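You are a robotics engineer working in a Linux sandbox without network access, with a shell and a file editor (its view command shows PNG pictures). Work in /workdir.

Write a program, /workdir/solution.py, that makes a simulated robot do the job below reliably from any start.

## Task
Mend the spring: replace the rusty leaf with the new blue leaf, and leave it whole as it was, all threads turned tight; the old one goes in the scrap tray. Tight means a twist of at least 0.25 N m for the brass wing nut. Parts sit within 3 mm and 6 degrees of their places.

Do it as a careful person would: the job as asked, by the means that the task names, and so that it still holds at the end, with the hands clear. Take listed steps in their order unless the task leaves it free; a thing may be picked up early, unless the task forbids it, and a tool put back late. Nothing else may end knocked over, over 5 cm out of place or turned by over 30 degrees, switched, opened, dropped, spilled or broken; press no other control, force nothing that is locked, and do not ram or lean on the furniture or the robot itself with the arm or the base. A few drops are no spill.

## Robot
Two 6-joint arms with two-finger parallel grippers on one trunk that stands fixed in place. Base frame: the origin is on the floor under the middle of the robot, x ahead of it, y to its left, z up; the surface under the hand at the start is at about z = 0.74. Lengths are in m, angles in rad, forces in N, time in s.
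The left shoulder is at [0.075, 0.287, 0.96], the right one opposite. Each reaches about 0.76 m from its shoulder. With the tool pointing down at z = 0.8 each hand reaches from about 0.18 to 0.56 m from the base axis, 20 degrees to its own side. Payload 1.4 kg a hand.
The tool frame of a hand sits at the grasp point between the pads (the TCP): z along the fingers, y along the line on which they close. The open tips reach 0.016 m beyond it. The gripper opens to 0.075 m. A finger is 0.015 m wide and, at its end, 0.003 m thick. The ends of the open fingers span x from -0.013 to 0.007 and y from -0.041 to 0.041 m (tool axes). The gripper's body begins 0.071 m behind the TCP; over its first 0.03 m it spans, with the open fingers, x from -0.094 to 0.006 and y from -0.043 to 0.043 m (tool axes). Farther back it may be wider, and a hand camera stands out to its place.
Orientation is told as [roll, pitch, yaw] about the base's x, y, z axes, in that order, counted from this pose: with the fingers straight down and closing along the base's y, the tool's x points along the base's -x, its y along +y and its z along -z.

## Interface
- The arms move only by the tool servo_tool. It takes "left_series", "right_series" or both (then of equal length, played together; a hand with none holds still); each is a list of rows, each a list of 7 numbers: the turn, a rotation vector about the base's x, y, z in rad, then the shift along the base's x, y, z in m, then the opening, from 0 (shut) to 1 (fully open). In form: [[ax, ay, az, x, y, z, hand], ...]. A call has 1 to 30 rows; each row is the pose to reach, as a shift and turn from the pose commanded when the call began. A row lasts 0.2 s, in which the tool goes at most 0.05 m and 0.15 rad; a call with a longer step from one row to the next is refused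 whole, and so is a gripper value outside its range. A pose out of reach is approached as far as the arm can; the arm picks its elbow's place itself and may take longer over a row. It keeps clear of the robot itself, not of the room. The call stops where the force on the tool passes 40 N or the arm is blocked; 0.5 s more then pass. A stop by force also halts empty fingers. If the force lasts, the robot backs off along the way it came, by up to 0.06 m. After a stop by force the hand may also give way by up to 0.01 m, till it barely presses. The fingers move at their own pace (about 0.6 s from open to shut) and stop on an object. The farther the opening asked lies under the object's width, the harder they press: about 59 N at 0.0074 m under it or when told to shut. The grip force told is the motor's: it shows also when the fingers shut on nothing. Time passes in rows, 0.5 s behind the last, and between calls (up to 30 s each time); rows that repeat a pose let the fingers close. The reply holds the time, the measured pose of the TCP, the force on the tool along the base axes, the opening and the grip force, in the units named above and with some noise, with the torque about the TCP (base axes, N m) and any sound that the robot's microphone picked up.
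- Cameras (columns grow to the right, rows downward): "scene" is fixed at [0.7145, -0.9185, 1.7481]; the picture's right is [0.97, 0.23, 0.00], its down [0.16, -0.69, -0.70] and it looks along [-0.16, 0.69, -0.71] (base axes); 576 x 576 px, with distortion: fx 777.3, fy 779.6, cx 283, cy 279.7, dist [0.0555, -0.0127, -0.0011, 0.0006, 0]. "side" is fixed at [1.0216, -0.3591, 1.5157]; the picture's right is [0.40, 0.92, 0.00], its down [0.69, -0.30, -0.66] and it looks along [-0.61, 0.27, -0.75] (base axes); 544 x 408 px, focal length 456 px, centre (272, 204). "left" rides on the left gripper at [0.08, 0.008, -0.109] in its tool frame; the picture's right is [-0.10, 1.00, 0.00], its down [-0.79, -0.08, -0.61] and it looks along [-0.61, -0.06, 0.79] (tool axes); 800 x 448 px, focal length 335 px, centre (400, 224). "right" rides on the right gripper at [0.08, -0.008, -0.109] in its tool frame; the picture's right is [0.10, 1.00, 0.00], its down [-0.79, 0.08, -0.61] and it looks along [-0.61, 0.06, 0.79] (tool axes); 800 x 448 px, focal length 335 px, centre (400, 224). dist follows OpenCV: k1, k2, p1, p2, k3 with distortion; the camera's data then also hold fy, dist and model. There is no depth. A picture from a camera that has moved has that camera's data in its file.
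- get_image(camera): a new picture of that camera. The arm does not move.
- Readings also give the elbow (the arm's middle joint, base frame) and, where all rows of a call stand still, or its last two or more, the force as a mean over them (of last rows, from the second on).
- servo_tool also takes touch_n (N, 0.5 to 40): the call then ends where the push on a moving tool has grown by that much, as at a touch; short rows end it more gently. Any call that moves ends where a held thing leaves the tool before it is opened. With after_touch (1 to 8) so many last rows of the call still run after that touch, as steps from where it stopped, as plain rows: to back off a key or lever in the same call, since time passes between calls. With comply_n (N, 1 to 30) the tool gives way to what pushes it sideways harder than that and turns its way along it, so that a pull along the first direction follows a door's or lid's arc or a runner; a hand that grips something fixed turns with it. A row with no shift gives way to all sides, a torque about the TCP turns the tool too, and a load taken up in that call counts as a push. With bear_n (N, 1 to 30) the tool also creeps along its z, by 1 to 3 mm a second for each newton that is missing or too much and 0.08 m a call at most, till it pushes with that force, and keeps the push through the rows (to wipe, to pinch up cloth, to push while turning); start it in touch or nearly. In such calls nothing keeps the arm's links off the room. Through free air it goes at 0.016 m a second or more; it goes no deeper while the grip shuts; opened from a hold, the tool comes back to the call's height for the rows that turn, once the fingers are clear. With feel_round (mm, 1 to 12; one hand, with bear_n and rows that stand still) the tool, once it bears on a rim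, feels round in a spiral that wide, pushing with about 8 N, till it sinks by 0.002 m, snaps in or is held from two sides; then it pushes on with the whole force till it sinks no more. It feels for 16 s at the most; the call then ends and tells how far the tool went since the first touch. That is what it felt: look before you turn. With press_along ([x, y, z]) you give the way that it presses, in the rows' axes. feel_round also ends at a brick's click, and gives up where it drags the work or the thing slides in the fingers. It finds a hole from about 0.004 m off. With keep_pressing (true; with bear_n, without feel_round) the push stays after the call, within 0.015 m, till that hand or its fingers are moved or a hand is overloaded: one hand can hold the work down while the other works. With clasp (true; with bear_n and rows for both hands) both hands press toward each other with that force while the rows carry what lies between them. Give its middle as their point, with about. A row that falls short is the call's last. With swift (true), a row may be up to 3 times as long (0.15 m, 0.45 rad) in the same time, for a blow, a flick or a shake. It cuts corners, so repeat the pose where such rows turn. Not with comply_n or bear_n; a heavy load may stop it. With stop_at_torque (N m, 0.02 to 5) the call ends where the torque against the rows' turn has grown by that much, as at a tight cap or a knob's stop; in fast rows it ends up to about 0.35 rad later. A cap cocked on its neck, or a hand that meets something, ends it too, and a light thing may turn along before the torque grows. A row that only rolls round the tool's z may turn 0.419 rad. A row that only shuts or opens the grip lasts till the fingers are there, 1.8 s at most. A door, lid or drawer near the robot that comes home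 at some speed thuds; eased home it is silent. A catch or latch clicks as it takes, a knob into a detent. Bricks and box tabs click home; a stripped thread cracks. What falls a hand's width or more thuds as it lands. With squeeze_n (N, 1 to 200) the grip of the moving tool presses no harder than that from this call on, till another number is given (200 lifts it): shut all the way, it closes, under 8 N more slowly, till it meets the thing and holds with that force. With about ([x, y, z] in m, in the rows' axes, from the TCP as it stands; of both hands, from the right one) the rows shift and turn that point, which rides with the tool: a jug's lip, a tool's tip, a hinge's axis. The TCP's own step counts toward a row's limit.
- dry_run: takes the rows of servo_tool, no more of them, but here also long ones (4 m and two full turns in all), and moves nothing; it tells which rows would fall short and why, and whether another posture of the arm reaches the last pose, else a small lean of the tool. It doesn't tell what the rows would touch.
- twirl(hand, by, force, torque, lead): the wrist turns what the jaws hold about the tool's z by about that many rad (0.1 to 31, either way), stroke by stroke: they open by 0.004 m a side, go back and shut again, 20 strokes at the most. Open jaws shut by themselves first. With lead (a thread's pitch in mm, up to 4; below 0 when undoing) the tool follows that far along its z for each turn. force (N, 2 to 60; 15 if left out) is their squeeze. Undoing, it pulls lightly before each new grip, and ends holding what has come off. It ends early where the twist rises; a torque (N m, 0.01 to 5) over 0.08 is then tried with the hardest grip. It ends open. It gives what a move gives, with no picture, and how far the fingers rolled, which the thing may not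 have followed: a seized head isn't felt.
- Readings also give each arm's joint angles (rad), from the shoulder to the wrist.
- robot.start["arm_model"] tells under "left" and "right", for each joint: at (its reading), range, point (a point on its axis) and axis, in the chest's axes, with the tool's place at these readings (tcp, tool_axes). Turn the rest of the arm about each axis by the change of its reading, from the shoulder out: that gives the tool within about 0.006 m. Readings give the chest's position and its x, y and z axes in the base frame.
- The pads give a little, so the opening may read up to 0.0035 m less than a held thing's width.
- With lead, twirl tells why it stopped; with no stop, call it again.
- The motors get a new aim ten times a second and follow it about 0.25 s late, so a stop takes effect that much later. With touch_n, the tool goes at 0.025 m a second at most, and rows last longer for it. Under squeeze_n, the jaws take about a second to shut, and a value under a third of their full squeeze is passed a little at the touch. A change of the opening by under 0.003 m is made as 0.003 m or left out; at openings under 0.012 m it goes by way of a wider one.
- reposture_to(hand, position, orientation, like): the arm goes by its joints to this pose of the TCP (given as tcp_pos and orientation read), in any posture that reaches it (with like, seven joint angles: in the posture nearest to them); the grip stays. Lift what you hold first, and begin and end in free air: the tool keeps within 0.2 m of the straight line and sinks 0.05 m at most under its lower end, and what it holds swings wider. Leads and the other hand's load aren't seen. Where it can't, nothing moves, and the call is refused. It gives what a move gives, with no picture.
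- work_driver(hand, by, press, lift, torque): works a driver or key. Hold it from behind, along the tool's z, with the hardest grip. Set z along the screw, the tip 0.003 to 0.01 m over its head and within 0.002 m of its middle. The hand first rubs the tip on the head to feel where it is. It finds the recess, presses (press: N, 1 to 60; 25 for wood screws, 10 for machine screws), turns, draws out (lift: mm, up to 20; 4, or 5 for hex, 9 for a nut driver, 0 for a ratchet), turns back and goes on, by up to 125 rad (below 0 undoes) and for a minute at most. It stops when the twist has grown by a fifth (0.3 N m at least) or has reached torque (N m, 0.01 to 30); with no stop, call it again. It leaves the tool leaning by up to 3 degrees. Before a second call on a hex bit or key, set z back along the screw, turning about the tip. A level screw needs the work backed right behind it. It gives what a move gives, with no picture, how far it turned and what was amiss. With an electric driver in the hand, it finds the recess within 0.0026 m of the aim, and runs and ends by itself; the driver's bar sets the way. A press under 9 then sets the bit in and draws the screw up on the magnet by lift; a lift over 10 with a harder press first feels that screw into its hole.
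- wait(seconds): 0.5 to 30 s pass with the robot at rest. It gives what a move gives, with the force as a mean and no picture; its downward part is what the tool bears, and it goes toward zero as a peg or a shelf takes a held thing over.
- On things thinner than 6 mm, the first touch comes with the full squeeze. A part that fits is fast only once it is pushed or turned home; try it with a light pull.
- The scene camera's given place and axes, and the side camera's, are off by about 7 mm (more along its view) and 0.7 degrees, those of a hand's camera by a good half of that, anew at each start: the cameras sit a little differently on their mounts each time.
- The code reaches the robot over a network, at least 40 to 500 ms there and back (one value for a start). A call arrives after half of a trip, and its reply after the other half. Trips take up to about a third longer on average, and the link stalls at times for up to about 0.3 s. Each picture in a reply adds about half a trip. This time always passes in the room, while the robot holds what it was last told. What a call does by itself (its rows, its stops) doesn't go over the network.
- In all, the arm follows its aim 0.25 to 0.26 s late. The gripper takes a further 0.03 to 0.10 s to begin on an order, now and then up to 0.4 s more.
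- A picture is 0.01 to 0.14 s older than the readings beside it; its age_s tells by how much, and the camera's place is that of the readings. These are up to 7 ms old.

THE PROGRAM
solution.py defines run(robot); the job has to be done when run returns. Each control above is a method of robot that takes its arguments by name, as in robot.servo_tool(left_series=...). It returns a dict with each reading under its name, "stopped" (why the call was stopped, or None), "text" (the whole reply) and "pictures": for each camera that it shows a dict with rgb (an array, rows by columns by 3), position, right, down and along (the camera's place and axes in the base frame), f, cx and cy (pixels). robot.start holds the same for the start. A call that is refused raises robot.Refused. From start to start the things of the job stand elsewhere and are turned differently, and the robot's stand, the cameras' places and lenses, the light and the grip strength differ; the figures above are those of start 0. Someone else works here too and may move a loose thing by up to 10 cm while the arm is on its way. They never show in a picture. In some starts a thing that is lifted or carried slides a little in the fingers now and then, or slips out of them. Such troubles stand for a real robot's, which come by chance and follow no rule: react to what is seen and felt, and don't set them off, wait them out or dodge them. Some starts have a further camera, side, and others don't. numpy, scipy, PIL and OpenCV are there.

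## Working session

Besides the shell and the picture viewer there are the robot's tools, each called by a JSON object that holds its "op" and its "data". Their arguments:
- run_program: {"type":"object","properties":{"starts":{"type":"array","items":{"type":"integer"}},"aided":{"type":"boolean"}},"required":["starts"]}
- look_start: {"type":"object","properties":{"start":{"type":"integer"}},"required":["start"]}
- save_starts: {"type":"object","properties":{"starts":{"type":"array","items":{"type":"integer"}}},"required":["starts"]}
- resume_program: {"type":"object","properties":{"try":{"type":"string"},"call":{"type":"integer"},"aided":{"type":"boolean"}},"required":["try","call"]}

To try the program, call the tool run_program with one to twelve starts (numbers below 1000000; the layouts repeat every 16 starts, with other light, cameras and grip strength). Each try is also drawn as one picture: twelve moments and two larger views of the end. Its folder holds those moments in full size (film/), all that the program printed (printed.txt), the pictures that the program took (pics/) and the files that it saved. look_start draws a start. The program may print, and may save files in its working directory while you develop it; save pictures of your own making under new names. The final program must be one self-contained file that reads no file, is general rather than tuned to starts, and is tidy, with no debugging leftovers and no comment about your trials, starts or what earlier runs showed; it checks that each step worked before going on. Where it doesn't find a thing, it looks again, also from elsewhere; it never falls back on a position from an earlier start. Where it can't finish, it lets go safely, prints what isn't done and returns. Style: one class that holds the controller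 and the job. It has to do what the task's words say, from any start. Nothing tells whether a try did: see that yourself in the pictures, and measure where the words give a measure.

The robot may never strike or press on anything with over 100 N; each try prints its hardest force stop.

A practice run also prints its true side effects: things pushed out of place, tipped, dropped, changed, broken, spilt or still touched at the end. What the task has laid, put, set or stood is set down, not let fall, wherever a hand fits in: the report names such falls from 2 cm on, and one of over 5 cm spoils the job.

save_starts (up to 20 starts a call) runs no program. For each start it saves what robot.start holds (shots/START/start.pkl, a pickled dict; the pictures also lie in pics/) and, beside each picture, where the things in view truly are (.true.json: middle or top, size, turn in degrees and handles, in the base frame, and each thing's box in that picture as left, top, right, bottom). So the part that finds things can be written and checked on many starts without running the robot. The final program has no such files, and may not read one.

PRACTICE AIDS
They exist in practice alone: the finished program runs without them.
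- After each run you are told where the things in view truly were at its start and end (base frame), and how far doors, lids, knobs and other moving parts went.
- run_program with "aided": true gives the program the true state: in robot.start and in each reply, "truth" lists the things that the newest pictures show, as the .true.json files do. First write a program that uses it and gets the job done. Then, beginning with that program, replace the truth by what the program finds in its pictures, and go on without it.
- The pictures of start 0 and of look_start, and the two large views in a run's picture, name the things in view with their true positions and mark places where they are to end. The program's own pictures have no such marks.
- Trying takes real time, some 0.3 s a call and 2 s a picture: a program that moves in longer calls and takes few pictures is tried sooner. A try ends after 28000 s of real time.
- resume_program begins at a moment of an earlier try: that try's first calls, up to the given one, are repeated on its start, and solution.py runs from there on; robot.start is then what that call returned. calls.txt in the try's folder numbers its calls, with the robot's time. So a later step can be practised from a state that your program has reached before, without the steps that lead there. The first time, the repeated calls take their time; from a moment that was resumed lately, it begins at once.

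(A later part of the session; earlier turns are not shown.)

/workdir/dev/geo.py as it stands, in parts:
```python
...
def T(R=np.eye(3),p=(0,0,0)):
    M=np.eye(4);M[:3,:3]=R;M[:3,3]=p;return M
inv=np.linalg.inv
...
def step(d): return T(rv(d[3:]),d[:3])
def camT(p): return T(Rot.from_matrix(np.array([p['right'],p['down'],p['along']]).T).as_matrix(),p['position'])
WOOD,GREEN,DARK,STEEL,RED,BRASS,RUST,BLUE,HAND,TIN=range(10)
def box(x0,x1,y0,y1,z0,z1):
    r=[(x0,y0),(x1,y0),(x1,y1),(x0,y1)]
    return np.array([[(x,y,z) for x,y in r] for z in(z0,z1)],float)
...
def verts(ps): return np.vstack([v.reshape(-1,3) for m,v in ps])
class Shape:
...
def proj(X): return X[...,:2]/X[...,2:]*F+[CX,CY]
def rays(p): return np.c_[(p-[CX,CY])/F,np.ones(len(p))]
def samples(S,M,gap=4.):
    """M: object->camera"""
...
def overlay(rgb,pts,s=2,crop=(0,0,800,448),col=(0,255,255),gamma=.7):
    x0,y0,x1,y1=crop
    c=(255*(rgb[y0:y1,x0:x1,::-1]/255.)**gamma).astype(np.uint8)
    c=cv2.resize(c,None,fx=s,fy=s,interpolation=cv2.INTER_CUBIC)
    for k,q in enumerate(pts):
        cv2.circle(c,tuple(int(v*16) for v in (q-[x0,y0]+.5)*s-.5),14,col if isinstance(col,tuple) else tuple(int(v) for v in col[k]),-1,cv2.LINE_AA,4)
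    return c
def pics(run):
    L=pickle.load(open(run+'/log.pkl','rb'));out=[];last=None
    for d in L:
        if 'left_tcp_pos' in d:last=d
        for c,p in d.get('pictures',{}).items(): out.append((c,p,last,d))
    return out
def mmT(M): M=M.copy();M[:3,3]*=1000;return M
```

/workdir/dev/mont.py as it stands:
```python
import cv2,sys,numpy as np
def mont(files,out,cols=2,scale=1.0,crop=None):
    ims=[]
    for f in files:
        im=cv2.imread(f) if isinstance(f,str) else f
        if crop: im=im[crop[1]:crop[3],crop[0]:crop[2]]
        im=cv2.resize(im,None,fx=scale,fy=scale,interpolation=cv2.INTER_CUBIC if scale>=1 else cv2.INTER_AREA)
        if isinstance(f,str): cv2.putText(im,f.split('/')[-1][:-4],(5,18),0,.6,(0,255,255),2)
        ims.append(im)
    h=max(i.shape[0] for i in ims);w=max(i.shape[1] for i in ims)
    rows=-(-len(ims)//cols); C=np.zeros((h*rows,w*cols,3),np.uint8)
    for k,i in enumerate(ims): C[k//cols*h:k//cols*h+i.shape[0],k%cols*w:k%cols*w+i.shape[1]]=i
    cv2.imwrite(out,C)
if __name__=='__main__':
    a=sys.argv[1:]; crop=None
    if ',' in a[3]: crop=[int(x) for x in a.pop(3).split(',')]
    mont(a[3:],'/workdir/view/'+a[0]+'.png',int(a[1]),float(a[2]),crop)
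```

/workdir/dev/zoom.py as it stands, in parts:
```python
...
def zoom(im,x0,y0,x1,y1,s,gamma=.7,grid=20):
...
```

{"op": "save_starts", "data": {"starts": [16,17,18,19,20,21,22,23,24,25,26,27,28,29,30,31,32,33,34,35]}}

```text
shots/16: start.pkl, pics/000_scene.true.json, pics/000_right.true.json, pics/000_left.true.json, pics/000_side.true.json
shots/17: start.pkl, pics/000_scene.true.json, pics/000_right.true.json, pics/000_left.true.json, pics/000_side.true.json
shots/18: start.pkl, pics/000_scene.true.json, pics/000_right.true.json, pics/000_left.true.json, pics/000_side.true.json
shots/19: start.pkl, pics/000_scene.true.json, pics/000_right.true.json, pics/000_left.true.json, pics/000_side.true.json
shots/20: start.pkl, pics/000_scene.true.json, pics/000_right.true.json, pics/000_left.true.json, pics/000_side.true.json
shots/21: start.pkl, pics/000_scene.true.json, pics/000_right.true.json, pics/000_left.true.json, pics/000_side.true.json
shots/22: start.pkl, pics/000_scene.true.json, pics/000_right.true.json, pics/000_left.true.json, pics/000_side.true.json
shots/23: start.pkl, pics/000_scene.true.json, pics/000_right.true.json, pics/000_left.true.json, pics/000_side.true.json
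shots/24: start.pkl, pics/000_scene.true.json, pics/000_right.true.json, pics/000_left.true.json, pics/000_side.true.json
shots/25: start.pkl, pics/000_scene.true.json, pics/000_right.true.json, pics/000_left.true.json, pics/000_side.true.json
shots/26: start.pkl, pics/000_scene.true.json, pics/000_right.true.json, pics/000_left.true.json, pics/000_side.true.json
shots/27: start.pkl, pics/000_scene.true.json, pics/000_right.true.json, pics/000_left.true.json, pics/000_side.true.json
shots/28: start.pkl, pics/000_scene.true.json, pics/000_right.true.json, pics/000_left.true.json, pics/000_side.true.json
shots/29: start.pkl, pics/000_scene.true.json, pics/000_right.true.json, pics/000_left.true.json, pics/000_side.true.json
shots/30: start.pkl, pics/000_scene.true.json, pics/000_right.true.json, pics/000_left.true.json, pics/000_side.true.json
shots/31: start.pkl, pics/000_scene.true.json, pics/000_right.true.json, pics/000_left.true.json, pics/000_side.true.json
shots/32: start.pkl, pics/000_scene.true.json, pics/000_right.true.json, pics/000_left.true.json, pics/000_side.true.json
shots/33: start.pkl, pics/000_scene.true.json, pics/000_right.true.json, pics/000_left.true.json, pics/000_side.true.json
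shots/34: start.pkl, pics/000_scene.true.json, pics/000_right.true.json, pics/000_left.true.json, pics/000_side.true.json
shots/35: start.pkl, pics/000_scene.true.json, pics/000_right.true.json, pics/000_left.true.json, pics/000_side.true.json
```

```bash
cd /workdir/dev; cat > grip.py <<'EOF'
from geo import *
from scipy.ndimage import map_coordinates
np.set_printoptions(precision=2,suppress=True,linewidth=170)
def nominal(start,hand):
    R=Rot.from_euler('xyz',start[hand+'_orientation']).as_matrix()@np.diag([-1.,1,-1])
    return inv(mmT(T(R,start[hand+'_tcp_pos'])))@mmT(camT(start['pictures'][hand]))
# sections: z, xback, xfront, yin, yout   (y from the pad's plane outward)
G0={}
SEC=[(16,-3,6,0,3),(4,-11,6,0,5),(-10,-17,6,1,9),(-30,-32,6,2,20),(-50,-55,6,3,28),(-68,-85,6,4,32)]
for k,s in enumerate(SEC):
    for n,v in zip(('z','xb','xf','yi','yo'),s): G0[n+str(k)]=v
def fingers(G,w):
    secs=[]
    for k in range(len(SEC)):
        z,xb,xf,yi,yo=[G[n+str(k)] for n in('z','xb','xf','yi','yo')]
        secs.append([(xf,yi,z),(xf,yo,z),(xb,min(yo,yi+3),z),(xb,yi,z)])
    secs=np.array(secs,float)+[0,w/2,0]
    return [(HAND,secs[k:k+2]*[1,s,1]) for s in(1,-1) for k in range(len(SEC)-1)]
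if __name__=='__main__':
    st=pickle.load(open('../shots/10/start.pkl','rb'))
    for h in('left','right'):
        Xs=[nominal(pickle.load(open(f'../shots/{i}/start.pkl','rb')),h) for i in range(36)]
        print(np.mean(Xs,0).round(5).tolist(),np.std(Xs,0))
    X=nominal(st,'left');ps=pics('../runs/003_start10')
    # stereo on hand-picked points from the opening series
    from zoom import zoom
    from mont import mont
    im=[p['rgb'][:,:,::-1].copy() for c,p,l,d in ps[:5]]
    print([l['left_grip_width'] for c,p,l,d in ps[:5]])
    mont([zoom(im[0],280,170,340,250,8,grid=10),zoom(im[0],470,170,530,250,8,grid=10),zoom(im[4],370,170,430,250,8,grid=10)],'../view/a.png',3)
    mont([zoom(im[0],140,170,700,448,2.5),zoom(im[3],140,170,700,448,2.5)],'../view/b.png',1)
EOF
python3 grip.py; cd ..; python3 -c "
import json,glob,pickle
for i in range(16,36):
    seen={}
    for f in sorted(glob.glob(f'shots/{i}/pics/*.true.json')):
        for t in json.load(open(f))['things']:
            seen[t['name']]=t
    s=pickle.load(open(f'shots/{i}/start.pkl','rb'))
    print(i,list(s['pictures']),[(seen[n]['centre'][:2],seen[n]['yaw']) for n in ('brass wing nut','blue leaf','scrap tray','leaflet') if n in seen])
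"
```

```text
[[-0.09723, -0.78706, -0.60917, 80.06423], [0.99526, -0.0769, -0.05949, 7.79258], [-2e-05, -0.61206, 0.79081, -109.24398], [0.0, 0.0, 0.0, 1.0]] [[0.   0.   0.   0.51]
 [0.   0.   0.   0.23]
 [0.   0.   0.   0.41]
 [0.   0.   0.   0.  ]]
[[0.09747, -0.78714, -0.60902, 79.97602], [0.99524, 0.07716, 0.05955, -7.7319], [0.00012, -0.61193, 0.79091, -109.89581], [0.0, 0.0, 0.0, 1.0]] [[0.   0.   0.   0.43]
 [0.   0.   0.   0.56]
 [0.   0.   0.   0.15]
 [0.   0.   0.   0.  ]]
[0.075, 0.056, 0.038, 0.019, 0.0]
16 ['scene', 'right', 'left', 'side'] [([0.47, 0.046], -45.0), ([0.281, 0.096], -50.0), ([0.566, -0.24], -45.0)]
17 ['scene', 'right', 'left', 'side'] [([0.435, 0.223], -45.0), ([0.24, 0.178], -36.0), ([0.53, -0.063], -45.0), ([0.594, 0.416], -63.0)]
18 ['scene', 'right', 'left', 'side'] [([0.399, 0.188], -45.0), ([0.267, 0.146], -37.0), ([0.495, -0.099], -45.0), ([0.5, 0.343], -56.0)]
19 ['scene', 'right', 'left', 'side'] [([0.47, 0.258], -45.0), ([0.209, 0.439], -51.0), ([0.566, -0.028], -45.0), ([0.561, 0.487], -66.0)]
20 ['scene', 'right', 'left', 'side'] [([0.435, 0.223], -45.0), ([0.305, 0.289], -139.0), ([0.53, -0.064], -45.0), ([0.662, 0.426], -35.0)]
21 ['scene', 'right', 'left', 'side'] [([0.4, 0.117], -45.0), ([0.277, 0.191], 37.0), ([0.426, -0.066], 144.0), ([0.524, 0.385], -43.0)]
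22 ['scene', 'right', 'left', 'side'] [([0.47, 0.046], -45.0), ([0.255, 0.145], -39.0), ([0.566, -0.24], -45.0)]
23 ['scene', 'right', 'left', 'side'] [([0.435, 0.152], -45.0), ([0.343, 0.187], -132.0), ([0.53, -0.134], -45.0), ([0.613, 0.339], -46.0)]
24 ['scene', 'right', 'left', 'side'] [([0.4, 0.187], -45.0), ([0.348, 0.264], -133.0), ([0.495, -0.099], -45.0)]
25 ['scene', 'right', 'left', 'side'] [([0.47, 0.117], -45.0), ([0.263, 0.12], -48.0), ([0.566, -0.17], -45.0), ([0.581, 0.308], -25.0)]
26 ['scene', 'right', 'left', 'side'] [([0.47, 0.046], -45.0), ([0.259, 0.111], -38.0), ([0.566, -0.24], -45.0), ([0.594, 0.259], -45.0)]
27 ['scene', 'right', 'left', 'side'] [([0.4, 0.258], -45.0), ([0.169, 0.404], -62.0), ([0.422, 0.081], -43.0), ([0.491, 0.47], -65.0)]
28 ['scene', 'right', 'left', 'side'] [([0.435, 0.152], -45.0), ([0.264, 0.213], -48.0), ([0.53, -0.134], -45.0), ([0.626, 0.35], -53.0)]
29 ['scene', 'right', 'left', 'side'] [([0.47, 0.046], -45.0), ([0.24, 0.139], -52.0), ([0.566, -0.24], -45.0), ([0.565, 0.268], -25.0)]
30 ['scene', 'right', 'left', 'side'] [([0.435, 0.081], -45.0), ([0.255, 0.15], -65.0), ([0.53, -0.205], -45.0), ([0.602, 0.306], -51.0)]
31 ['scene', 'right', 'left', 'side'] [([0.47, 0.046], -45.0), ([0.305, 0.108], -49.0), ([0.566, -0.24], -45.0), ([0.615, 0.146], -36.0)]
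32 ['scene', 'right', 'left', 'side'] [([0.47, 0.046], -45.0), ([0.281, 0.096], -50.0), ([0.566, -0.24], -45.0)]
33 ['scene', 'right', 'left', 'side'] [([0.435, 0.223], -45.0), ([0.24, 0.178], -36.0), ([0.53, -0.063], -45.0), ([0.594, 0.416], -63.0)]
34 ['scene', 'right', 'left', 'side'] [([0.4, 0.187], -45.0), ([0.267, 0.146], -37.0), ([0.495, -0.099], -45.0), ([0.5, 0.342], -57.0)]
35 ['scene', 'right', 'left', 'side'] [([0.47, 0.258], -45.0), ([0.209, 0.439], -51.0), ([0.566, -0.028], -45.0), ([0.561, 0.487], -66.0)]
```

View /workdir/view/a.png

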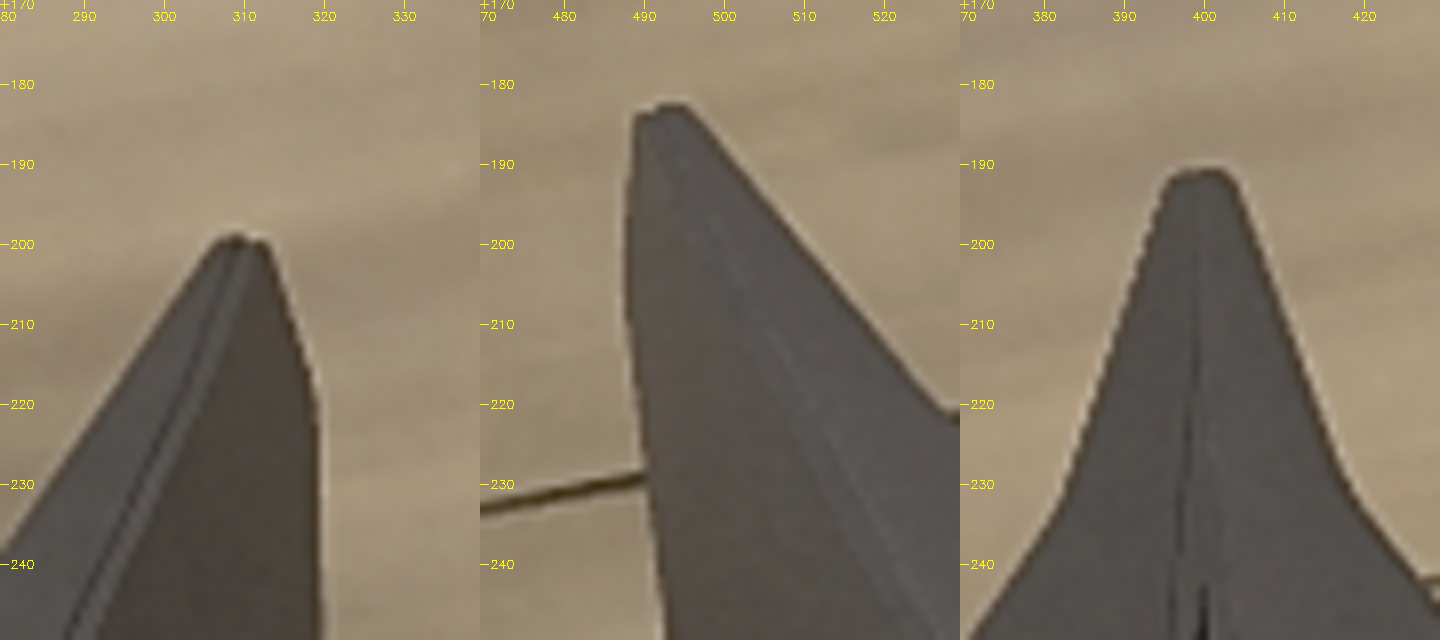

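View /workdir/view/b.png

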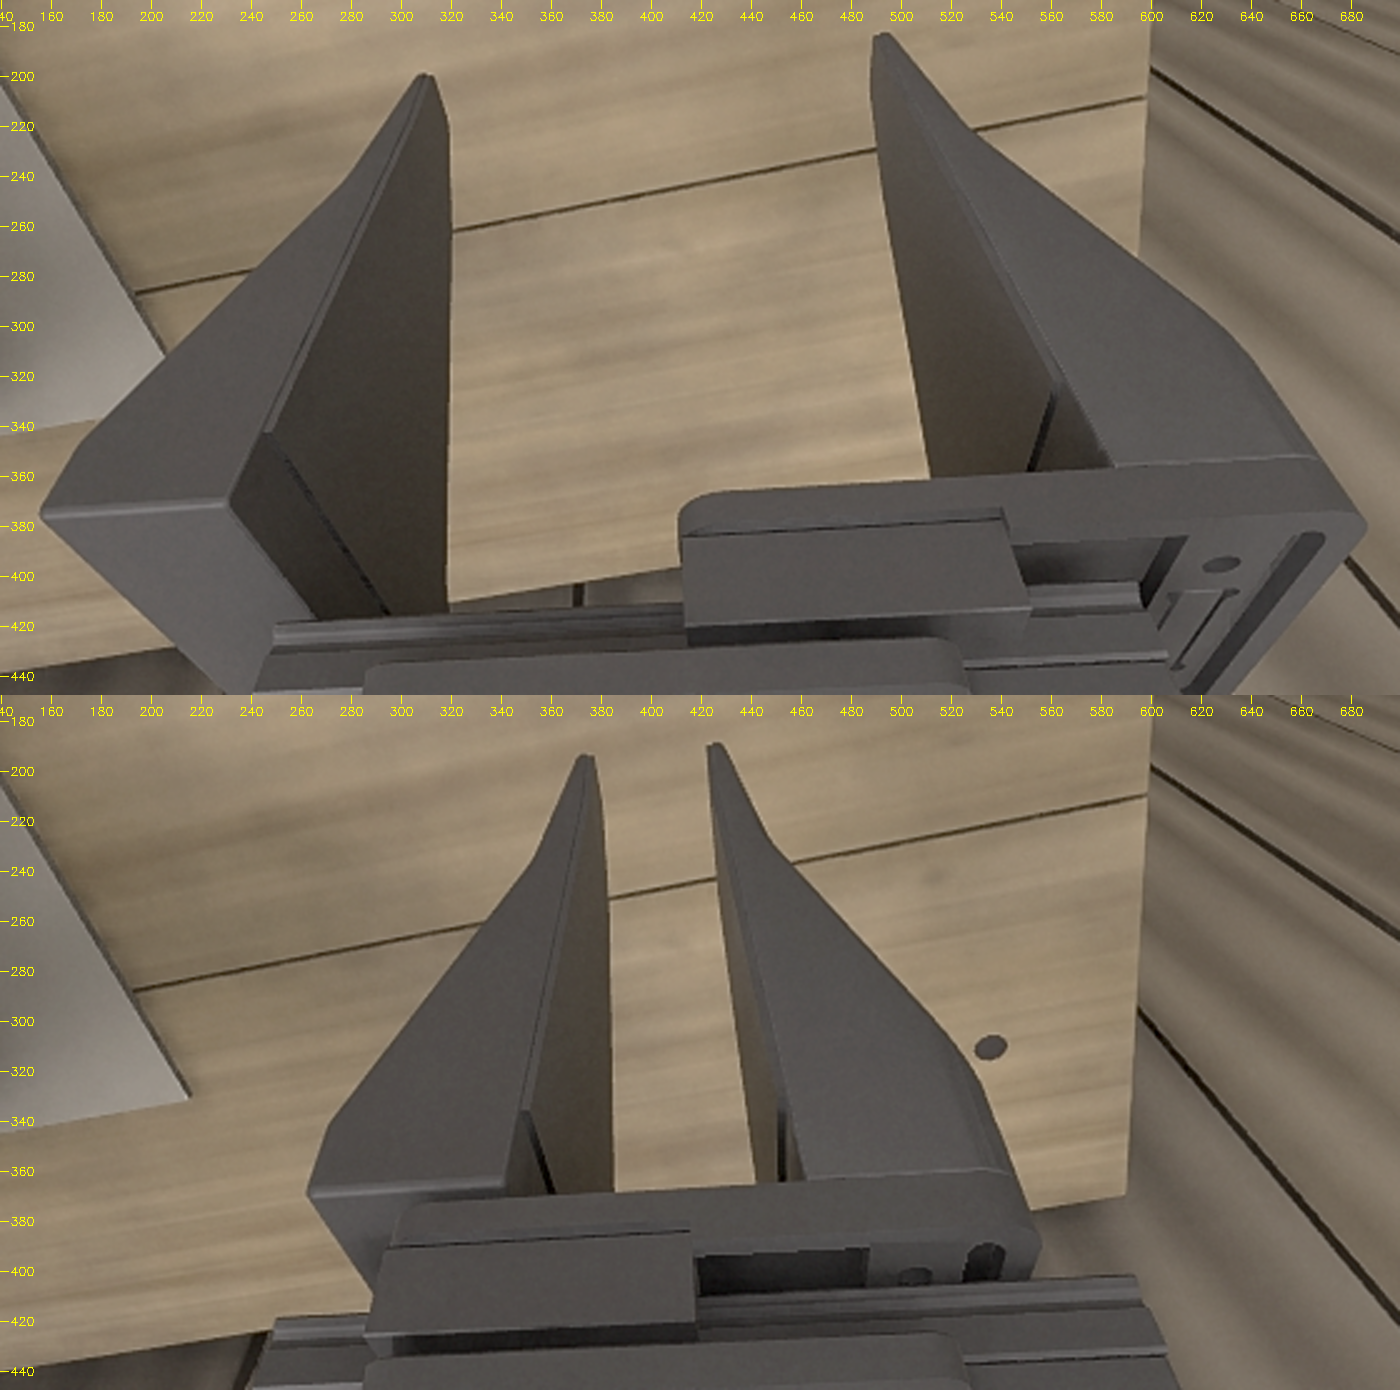

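```bash
cd /workdir/dev; cat > grip1.py <<'EOF'
from grip import *
from scipy.optimize import least_squares
st=pickle.load(open('../shots/10/start.pkl','rb'));X=nominal(st,'left')
L=dict(tipo=((306,200),(370,194)),tipi=((313,200),(377,194)),kink=((278,241),(354,234)),sh=((171,346),(271,342)),cor=((156,375),(262,369)),inf=((231,371),(341,365)),pad=((246,341),(349,336)))
Rr=dict(tipi=((489,184),(422,189)),tipo=((496,183),(429,189)),kink=((527,221),(448,231)),sh=((632,303),(528,318)),end=((665,354),(542,361)),inf=((585,357),(462,364)),pc=((686,380),(556,391)),pl=((413,384),(294,391)),pad=((563,322),(453,332)))
for s,D in((-1,L),(1,Rr)):
    for k,(a,b) in D.items():
        o=least_squares(lambda p:np.r_[proj(ap(inv(X),p+[0,s*37.5,0]))-a,proj(ap(inv(X),p+[0,s*9.4,0]))-b],[0,0,0.]);print(s,k,o.x,o.fun)
    for px in ([(319,221),(320,260),(319,330),(319,410)] if s<0 else [(488,200),(490,230),(500,290),(511,360)]):
        d=X[:3,:3]@rays(np.array([px]))[0];t=(s*38.5-1.5-X[1,3])/d[1];print(px,X[:3,3]+t*d)
EOF
python3 grip1.py
```

```text
-1 tipo [ 3.71 -2.83 12.06] [-0.03 -0.39  0.03  0.39]
-1 tipi [ 3.33  0.14 12.21] [-0.03 -0.4   0.03  0.39]
-1 kink [  5.33  -6.36 -16.53] [-0.05 -0.67  0.05  0.66]
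-1 sh [  3.97 -24.71 -57.55] [ 0.05  0.81 -0.04 -0.8 ]
-1 cor [  3.23 -24.95 -65.01] [-0.02 -0.3   0.01  0.29]
-1 inf [  3.9   -4.52 -65.38] [-0.01 -0.19  0.01  0.19]
-1 pad [  4.38  -3.41 -57.45] [ 0.02  0.4  -0.02 -0.4 ]
(319, 221) [-13.1  -40.    18.63]
(320, 260) [-25.82 -40.     4.93]
(319, 330) [-44.04 -40.   -20.74]
(319, 410) [-63.91 -40.   -46.03]
1 tipi [ 4.19  0.73 12.03] [-0.02 -0.23  0.02  0.24]
1 tipo [ 4.07  3.68 12.16] [ 0.02  0.26 -0.02 -0.26]
1 kink [  3.46   8.6  -14.93] [ 0.15  2.04 -0.15 -2.07]
1 sh [  0.25  26.71 -50.79] [ 0.26  4.41 -0.26 -4.49]
1 end [  2.79  25.14 -66.18] [ 0.02  0.41 -0.02 -0.42]
1 inf [  5.1    6.02 -67.21] [ 0.02  0.4  -0.02 -0.41]
1 pc [  1.56  26.42 -72.26] [ 0.11  2.53 -0.12 -2.59]
1 pl [  3.76 -33.81 -70.99] [ 0.03  0.7  -0.03 -0.71]
1 pad [  3.77   5.16 -57.14] [ 0.11  1.88 -0.11 -1.92]
(488, 200) [-0.28 37.    6.64]
(490, 230) [-10.51  37.    -0.56]
(500, 290) [-22.56  37.   -22.63]
(511, 360) [-35.51  37.   -44.12]
```

```bash
cd /workdir/dev; cat > edge.py <<'EOF'
from geo import *
def feat(rgb): return np.sqrt(rgb.astype(np.float32)+4)*16
def profile(im,p,n,r):
    k=np.arange(-r-1,r+1.01,.5);t=n@[[0,1],[-1,0]]
    g=p[:,None]+k[None,:,None]*n[:,None]
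    v=sum(cv2.remap(im,(g+s*t[:,None]).astype(np.float32),None,cv2.INTER_LINEAR,borderMode=cv2.BORDER_REPLICATE) for s in(-1.,0,1.))/3
    return k[2:-2],v[:,4:]-v[:,:-4]
def match(im,p,n,r,want=None,thr=7):
    k,g=profile(im,p,n,r)
    m=np.linalg.norm(g,axis=2)
    if want is not None:
        c=(g*want[:,None]).sum(2);has=np.abs(want).sum(1)>0
        m=np.where(has[:,None]&(c<0),0,m)
    peak=(m[:,1:-1]>=m[:,:-2])&(m[:,1:-1]>m[:,2:])
    sc=np.where(peak,np.sqrt(m[:,1:-1])*np.exp(-.5*(k[1:-1]/(.7*r))**2),0)
    j=sc.argmax(1)+1;i=np.arange(len(p));a,b,c=m[i,j-1],m[i,j],m[i,j+1]
    off=k[j]+.25*(a-c)/np.minimum(a-2*b+c,-1e-6)
    return off,np.where(sc.max(1)>0,b,0)
def jac(X,n):
    # d(normal px)/d(camera-frame point)
    return F/X[:,2:]*np.c_[n,-(n*X[:,:2]).sum(1)/X[:,2]]
EOF
cat > grip2.py <<'EOF'
from grip import nominal
from edge import *
from mont import mont
np.set_printoptions(precision=2,suppress=True,linewidth=170)
G=dict(xf=5.,zt=14.,z1=2.,z2=-15.,z3=-35,z4=-55.,z5=-64.,xb0=-2.,xb1=-10.,xb2=-19.,xb3=-33.,xb4=-50,xb5=-60,yi0=0.,yi1=0.3,yi2=1,yi3=2.3,yi4=3.5,yi5=4.5,
 a0=3.,a1=4.5,a2=7.,a3=15.5,a4=24.5,a5=25.,b0=3.,b1=5,b2=8.,b3=18.5,b4=27,b5=26,xa=4.,xc=0.,zp=-64.,zq=-71.,yp=-34.,yq=26.,zr=-72.,xr=0.)
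def hand(G,w,sg):
    out=[]
    for s,nm,xo in((-1,'a',G['xa']),(1,'b',G['xc'])):
        secs=[]
        for k in range(6):
            z=G['z%d'%k] if k else G['zt'];yi=G['yi%d'%k];yo=G[nm+str(k)];xb=G['xb%d'%k];x=G['xf']-.5 if k<2 else xo
            secs.append([(G['xf'],yi,z),(G['xf'],yo-(.5 if k<2 or s<0 else 3),z),(x,yo,z),(xb,yi+1,z),(xb,yi,z)])
        secs=(np.array(secs,float)+[0,w/2,0])*[1,s*sg,1]
        out+=[(HAND,secs[k:k+2]) for k in range(5)]
    out.append((HAND,(box(-60,G['xf'],G['yp'],G['yq'],G['zq'],G['zp'])+[0,w/2,0])*[1,sg,1]))
    out.append((HAND,box(-80,G['xr'],-44,44,-100,G['zr'])))
    return out
if __name__=='__main__':
    views=[];mounts=[]
    for i in range(36):
        st=pickle.load(open(f'../shots/{i}/start.pkl','rb'))
        for h,sg in(('left',1),('right',-1)):
            N=T(Rot.from_matrix([[-0.09735*sg,-0.7871,-0.6091],[0.99525,-0.077*sg,-0.0595*sg],[0,-0.612,0.79086]]).as_matrix(),(80,7.76*sg,-109.5))
            mounts.append([N,np.zeros(6)]);views.append((len(mounts)-1,sg,st[h+'_grip_width']*1e3,st['pictures'][h]['rgb'],1.))
    for run,s,sl in(('003_start10',10,slice(0,5)),('002_start8',8,slice(15,19))):
        for c,p,l,d in pics('../runs/'+run)[sl]: views.append((2*s,1,l['left_grip_width']*1e3,p['rgb'],4.))
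    fs=[feat(v[3]) for v in views]
    def Mof(m): return step(mounts[m][1]*[1,1,1,.01,.01,.01])@inv(mounts[m][0])
    def sil(S,M):
        s=samples(S,M,3);ok=((s['a']==WOOD)^(s['b']==WOOD))&(s['p'][:,1]<425);s={k:v[ok] for k,v in s.items()}
        s['n']=s['n']*np.where(s['a']==WOOD,-1,1)[:,None];return s
    for (m,sg,w,rgb,_),f in list(zip(views,fs))[:72]:
        S=Shape(hand(G,w,sg));s=sil(S,Mof(m));dark=np.clip((f.mean(2)-135)/25,0,1)
        best=np.zeros(3)
        for span,b in((14,5),(4,2),(1.5,1)):
            B=cv2.GaussianBlur(dark,(0,0),b);g=best+np.stack(np.meshgrid(*[np.linspace(-span,span,13)]*3),-1).reshape(-1,3)
            q=proj(s['X'][None]+g[:,None]).astype(np.float32)
            sc=(cv2.remap(B,(q+b*1.5*s['n']).astype(np.float32),None,1)-cv2.remap(B,(q-b*1.5*s['n']).astype(np.float32),None,1)).mean(1);best=g[sc.argmax()]
        mounts[m][1][:3]=best
    keys=[k for k in G if k not in('yi0','z1','z3','zq')];G0=dict(G)
    for it,r in enumerate((5,4,3,3,2,2,2,2)):
        n=len(keys)+6*72;H=np.zeros((n,n));b=np.zeros(n);rs=[]
        for (m,sg,w,rgb,wt),f in zip(views,fs):
            ps=hand(G,w,sg);S=Shape(ps);M=Mof(m);s=sil(S,M)
            off,mag=match(f,s['p'],s['n'],r,np.ones((len(s['p']),3)));j=jac(s['X'],s['n'])
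            cols=[]
            for k in keys:
                dV=verts(hand({**G,k:G[k]+1},w,sg))-S.V;dX=(dV[s['i']]*(1-s['t'][:,None])+dV[s['j']]*s['t'][:,None])@M[:3,:3].T;cols.append((j*dX).sum(1))
            J=np.c_[np.array(cols).T,j,np.cross(s['X'],j)*.01];W=wt*(mag>20)/(1+(off/(.25*r))**2)*.3
            idx=np.r_[np.arange(len(keys)),len(keys)+6*m+np.arange(6)];H[np.ix_(idx,idx)]+=J.T@(J*W[:,None]);b[idx]+=J.T@(W*off);rs.append(np.median(np.abs(off[mag>20])))
        x=np.r_[[G[k]-G0[k] for k in keys],np.concatenate([m[1] for m in mounts])];pr=1/np.r_[np.full(len(keys),5.),np.tile([2.5,2.5,4,.4,.4,.4],72)]**2
        d=np.linalg.solve(H+np.diag(pr),b-pr*x)
        for k,v in zip(keys,d):G[k]+=v
        for m in range(72):mounts[m][1]+=d[len(keys)+6*m:][:6]
        print(it,np.mean(rs),np.max(rs))
    print({k:round(float(v),1) for k,v in G.items()});A=np.array([m[1] for m in mounts]);print(A.mean(0),A.std(0),A[::2].mean(0),A[1::2].mean(0),np.abs(A).max(0));print(A[16],A[20])
    pickle.dump((G,mounts),open('G.pkl','wb'))
    mont([overlay(views[k][3],sil(Shape(hand(G,views[k][2],views[k][1])),Mof(views[k][0]))['p'],1.5,(140,170,700,448)) for k in(72,75,80,21,25,13)],'../view/a.png',2)
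EOF
time python3 grip2.py
```

```text
0 1.186370061944026 2.9416761472821236
1 0.6480995408652728 2.241807743906975
2 0.4638395281566054 1.4217432290315628
3 0.3985248461687638 1.3674645833671093
4 0.31828967992929214 1.2128013670444489
5 0.2981622298420579 1.2776381969451904
6 0.28201324823829865 1.0170144569128752
7 0.2737379142709858 1.1570957340300083
{'xf': 7.4, 'zt': 14.9, 'z1': 2.0, 'z2': -13.5, 'z3': -35.0, 'z4': -54.1, 'z5': -64.8, 'xb0': -8.8, 'xb1': -0.8, 'xb2': -13.7, 'xb3': -32.7, 'xb4': -51.5, 'xb5': -61.1, 'yi0': 0.0, 'yi1': -0.1, 'yi2': 0.1, 'yi3': 1.4, 'yi4': 2.8, 'yi5': 3.6, 'a0': 1.3, 'a1': 3.7, 'a2': 6.5, 'a3': 15.5, 'a4': 23.6, 'a5': 23.8, 'b0': 1.7, 'b1': 4.3, 'b2': 9.4, 'b3': 18.4, 'b4': 26.2, 'b5': 25.1, 'xa': 7.0, 'xc': 1.2, 'zp': -64.6, 'zq': -71.0, 'yp': -34.3, 'yq': 25.7, 'zr': -71.5, 'xr': 1.2}
[ 0.91 -0.85  2.84  0.04  0.05  0.01] [2.14 2.6  5.92 0.19 0.15 0.29] [ 0.37 -1.65  4.78  0.11  0.05 -0.02] [ 1.46 -0.05  0.9  -0.03  0.05  0.05] [ 6.1   8.82 18.82  0.54  0.44  0.75]
[ 2.3   1.13 12.98 -0.07  0.44 -0.59] [-0.11  3.32 -2.61  0.25  0.41 -0.75]
real	0m15.110s
user	0m14.919s
sys	0m1.240s
```

View /workdir/view/a.png

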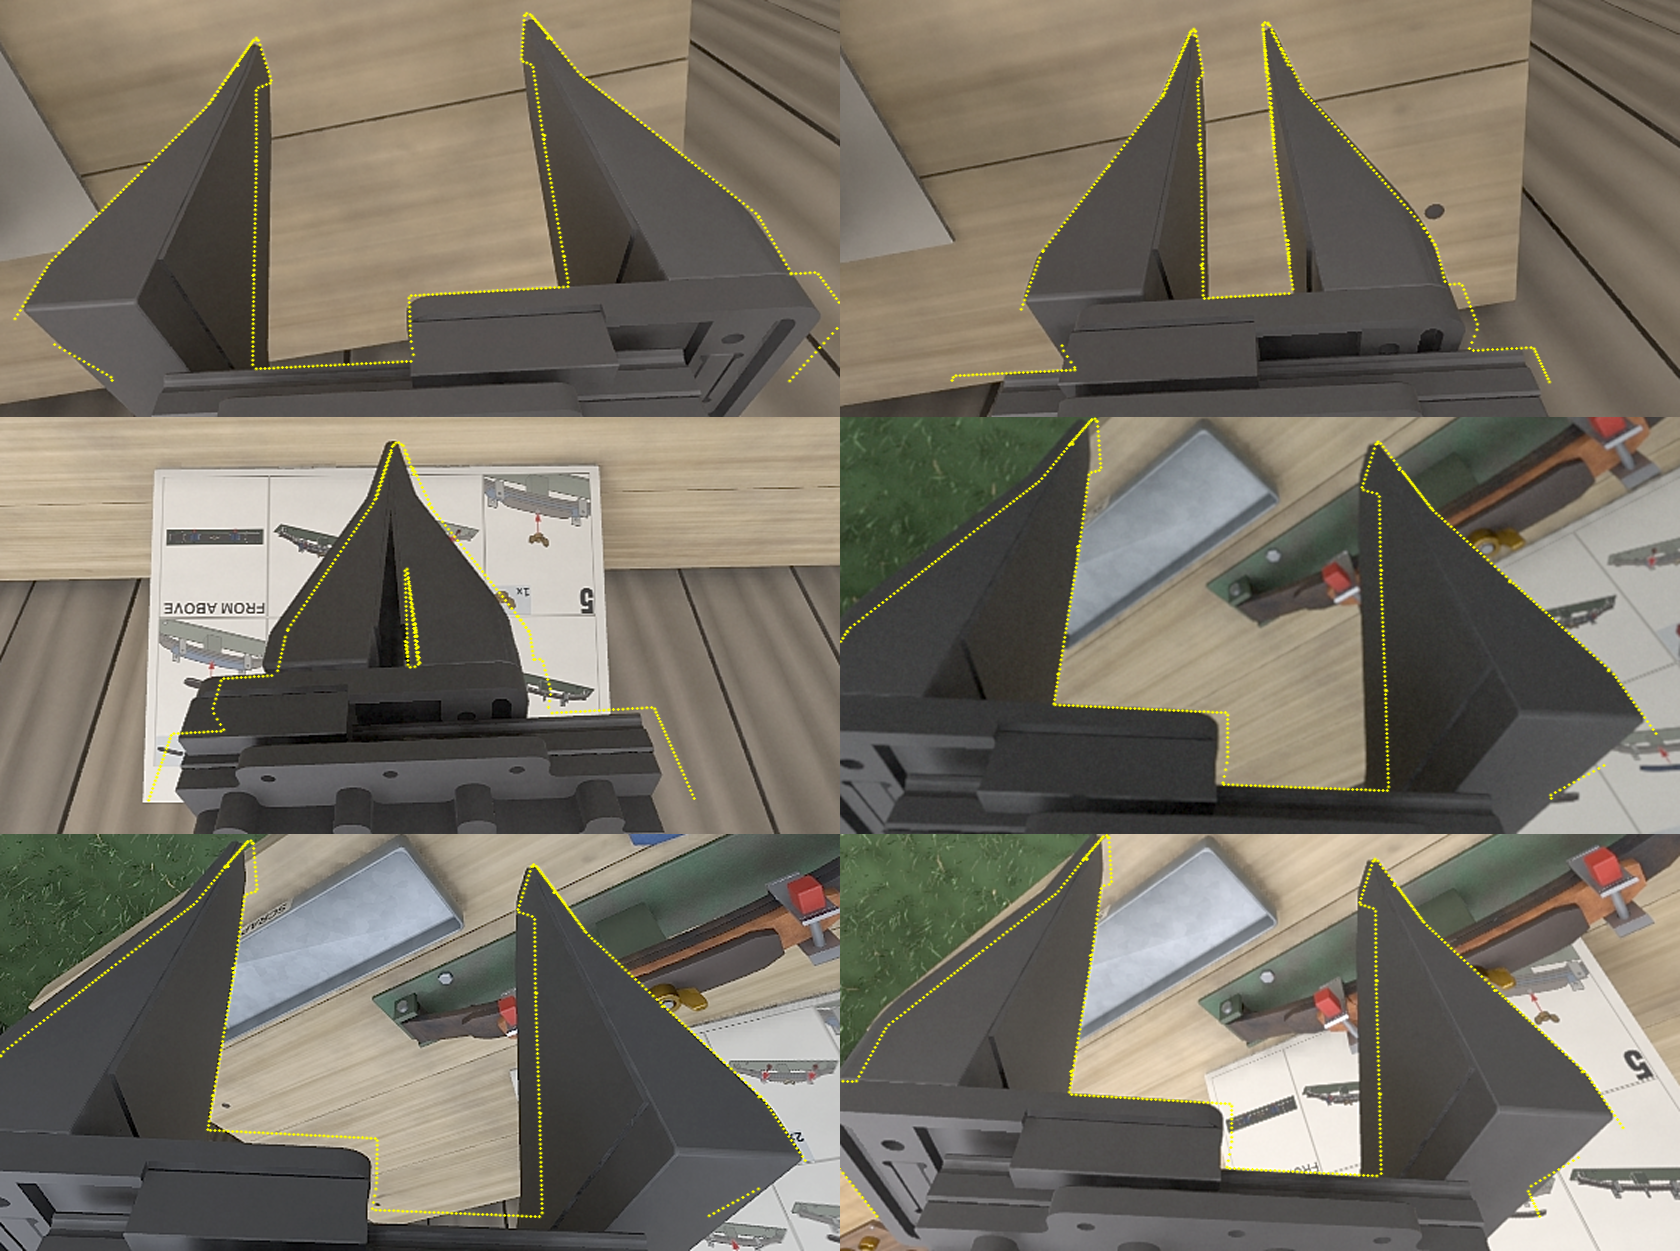

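```bash
cd /workdir/dev; python3 - <<'EOF'
s=open('grip2.py').read()
s=s.replace("xf=5.,zt=14.,z1=2.,z2=-15.,z3=-35,z4=-55.,z5=-64.,xb0=-2.,xb1=-10.,xb2=-19.,xb3=-33.,xb4=-50,xb5=-60","xf=6.5,zt=15.6,z1=2.,z2=-13.,z3=-35,z4=-54.,z5=-62.,xb0=-2.,xb1=-10.,xb2=-19.,xb3=-40.,xb4=-62,xb5=-75")
s=s.replace("zp=-64.,zq=-71.,yp=-34.,yq=26.,zr=-72.,xr=0.","zp=-62.,zq=-68.,yp=-33.,yq=25.,zr=-70.,xr=2.,yr=38.,xp=5.").replace("box(-80,G['xr'],-44,44","box(-80,G['xr'],-G['yr'],G['yr']").replace("box(-60,G['xf'],G['yp']","box(-60,G['xp'],G['yp']")
s=s.replace("(xb,yi+1,z),(xb,yi,z)","(xb,yi+.2,z),(xb,yi,z)")
a=s.index("    for (m,sg,w,rgb,_),f in list(zip");b=s.index("    print({k:round")
s=s[:a]+'''    def coarse(k):
        m,sg,w,rgb,_=views[k];f=fs[k];mounts[m][1][:]=0
        S=Shape(hand(G,w,sg));s=sil(S,Mof(m));dark=np.clip((f.mean(2)-135)/25,0,1)
        col=cv2.GaussianBlur(np.log(rgb+8.),(0,0),1);dark=np.maximum(dark,np.clip((col[...,1]-(col[...,0]+col[...,2])/2-.05)/.1,0,1)).astype(np.float32)
        best=np.zeros(3)
        for span,b in((12,5),(3,2),(1,1)):
            B=cv2.GaussianBlur(dark,(0,0),b);g=best+np.stack(np.meshgrid(*[np.linspace(-span,span,13)]*3),-1).reshape(-1,3)*[.8,.8,1.5]
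            q=proj(s['X'][None]+g[:,None]).astype(np.float32)
            sc=(cv2.remap(B,(q+b*1.5*s['n']).astype(np.float32),None,1)-cv2.remap(B,(q-b*1.5*s['n']).astype(np.float32),None,1)).mean(1);best=g[sc.argmax()]
        mounts[m][1][:3]=best
    keys=[k for k in G if k not in('yi0','z1','z3','xf','zt')];G0=dict(G)
    def ba(sel,rads):
      for it,r in enumerate(rads):
        n=len(keys)+6*72;H=np.zeros((n,n));b=np.zeros(n);rs=[]
        for k_ in sel:
            m,sg,w,rgb,wt=views[k_];f=fs[k_]
            ps=hand(G,w,sg);S=Shape(ps);M=Mof(m);s=sil(S,M)
            off,mag=match(f,s['p'],s['n'],r,np.ones((len(s['p']),3)));j=jac(s['X'],s['n'])
            cols=[]
            for k in keys:
                dV=verts(hand({**G,k:G[k]+1},w,sg))-S.V;dX=(dV[s['i']]*(1-s['t'][:,None])+dV[s['j']]*s['t'][:,None])@M[:3,:3].T;cols.append((j*dX).sum(1))
            J=np.c_[np.array(cols).T,j,np.cross(s['X'],j)*.01];W=wt*(mag>25)/(1+(off/(.3*r))**2)*min(1,(2/r)**2)
            idx=np.r_[np.arange(len(keys)),len(keys)+6*m+np.arange(6)];H[np.ix_(idx,idx)]+=J.T@(J*W[:,None]);b[idx]+=J.T@(W*off);rs.append(np.median(np.abs(off[mag>25])))
        x=np.r_[[G[k]-G0[k] for k in keys],np.concatenate([m[1] for m in mounts])];pr=1/np.r_[np.full(len(keys),3.),np.tile([2.5,2.5,4,.45,.45,.45],72)]**2
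        d=np.linalg.solve(H+np.diag(pr),b-pr*x)
        for k,v in zip(keys,d):G[k]+=v
        for m in range(72):mounts[m][1]+=d[len(keys)+6*m:][:6]
        print(it,np.mean(rs),np.max(rs))
    coarse(72);ba(range(72,77),(12,12,8,8,6,4,4,3,2,2))
    for k in range(72):
        if k!=20: coarse(k)
    coarse(77);ba(range(81),(5,4,3,3,2,2,2,2))
'''+s[b:]
open('grip2.py','w').write(s)
EOF
time python3 grip2.py
```

```text
0 2.3116189105436207 3.240534082055092
1 0.8325756814330816 1.602684386074543
2 0.7011039547622204 1.6365113258361816
3 0.6553754571825265 1.5817406326532364
4 0.6337626647204161 1.5458621960133314
5 0.5927819415926934 1.5372739285230637
6 0.6076041660271585 1.7655208706855774
7 0.5790816709399224 1.7200439721345901
8 0.2931053671985865 0.45007295347750187
9 0.2417718842625618 0.3431636840105057
0 0.5709330629971292 2.549553321674466
1 0.34666094590944274 2.2950038984417915
2 0.30200245866069086 1.8170077875256538
3 0.28467518695986566 1.603900782763958
4 0.24674954621788162 0.5363253559917212
5 0.23520711367880856 0.5334019102156162
6 0.23159758958183688 0.5103849917650223
7 0.22887570830636922 0.49422956723719835
{'xf': 6.5, 'zt': 15.6, 'z1': 2.0, 'z2': -8.1, 'z3': -35.0, 'z4': -51.1, 'z5': -61.6, 'xb0': -2.2, 'xb1': -13.6, 'xb2': -22.8, 'xb3': -46.4, 'xb4': -60.1, 'xb5': -74.8, 'yi0': 0.0, 'yi1': -0.3, 'yi2': 0.2, 'yi3': 1.7, 'yi4': 2.3, 'yi5': 2.7, 'a0': 3.5, 'a1': 6.0, 'a2': 7.3, 'a3': 18.1, 'a4': 25.2, 'a5': 26.5, 'b0': 3.2, 'b1': 5.7, 'b2': 9.3, 'b3': 20.4, 'b4': 26.7, 'b5': 26.7, 'xa': 0.5, 'xc': -0.9, 'zp': -63.0, 'zq': -69.9, 'yp': -35.3, 'yq': 24.6, 'zr': -69.9, 'xr': -2.0, 'yr': 40.7, 'xp': 5.2}
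[ 0.52  0.32  1.16 -0.02  0.04 -0.01] [2.1  2.02 4.51 0.35 0.39 0.41] [ 0.78  0.25  1.6  -0.   -0.05 -0.04] [ 0.27  0.4   0.71 -0.03  0.14  0.03] [ 5.74  4.58 11.28  0.78  1.05  1.21]
[ 0.51 -0.09 10.88 -0.74  0.45  0.61] [ 1.18  3.77 -1.11 -0.28 -0.29 -0.59]
real	0m15.544s
user	0m15.830s
sys	0m0.804s
```

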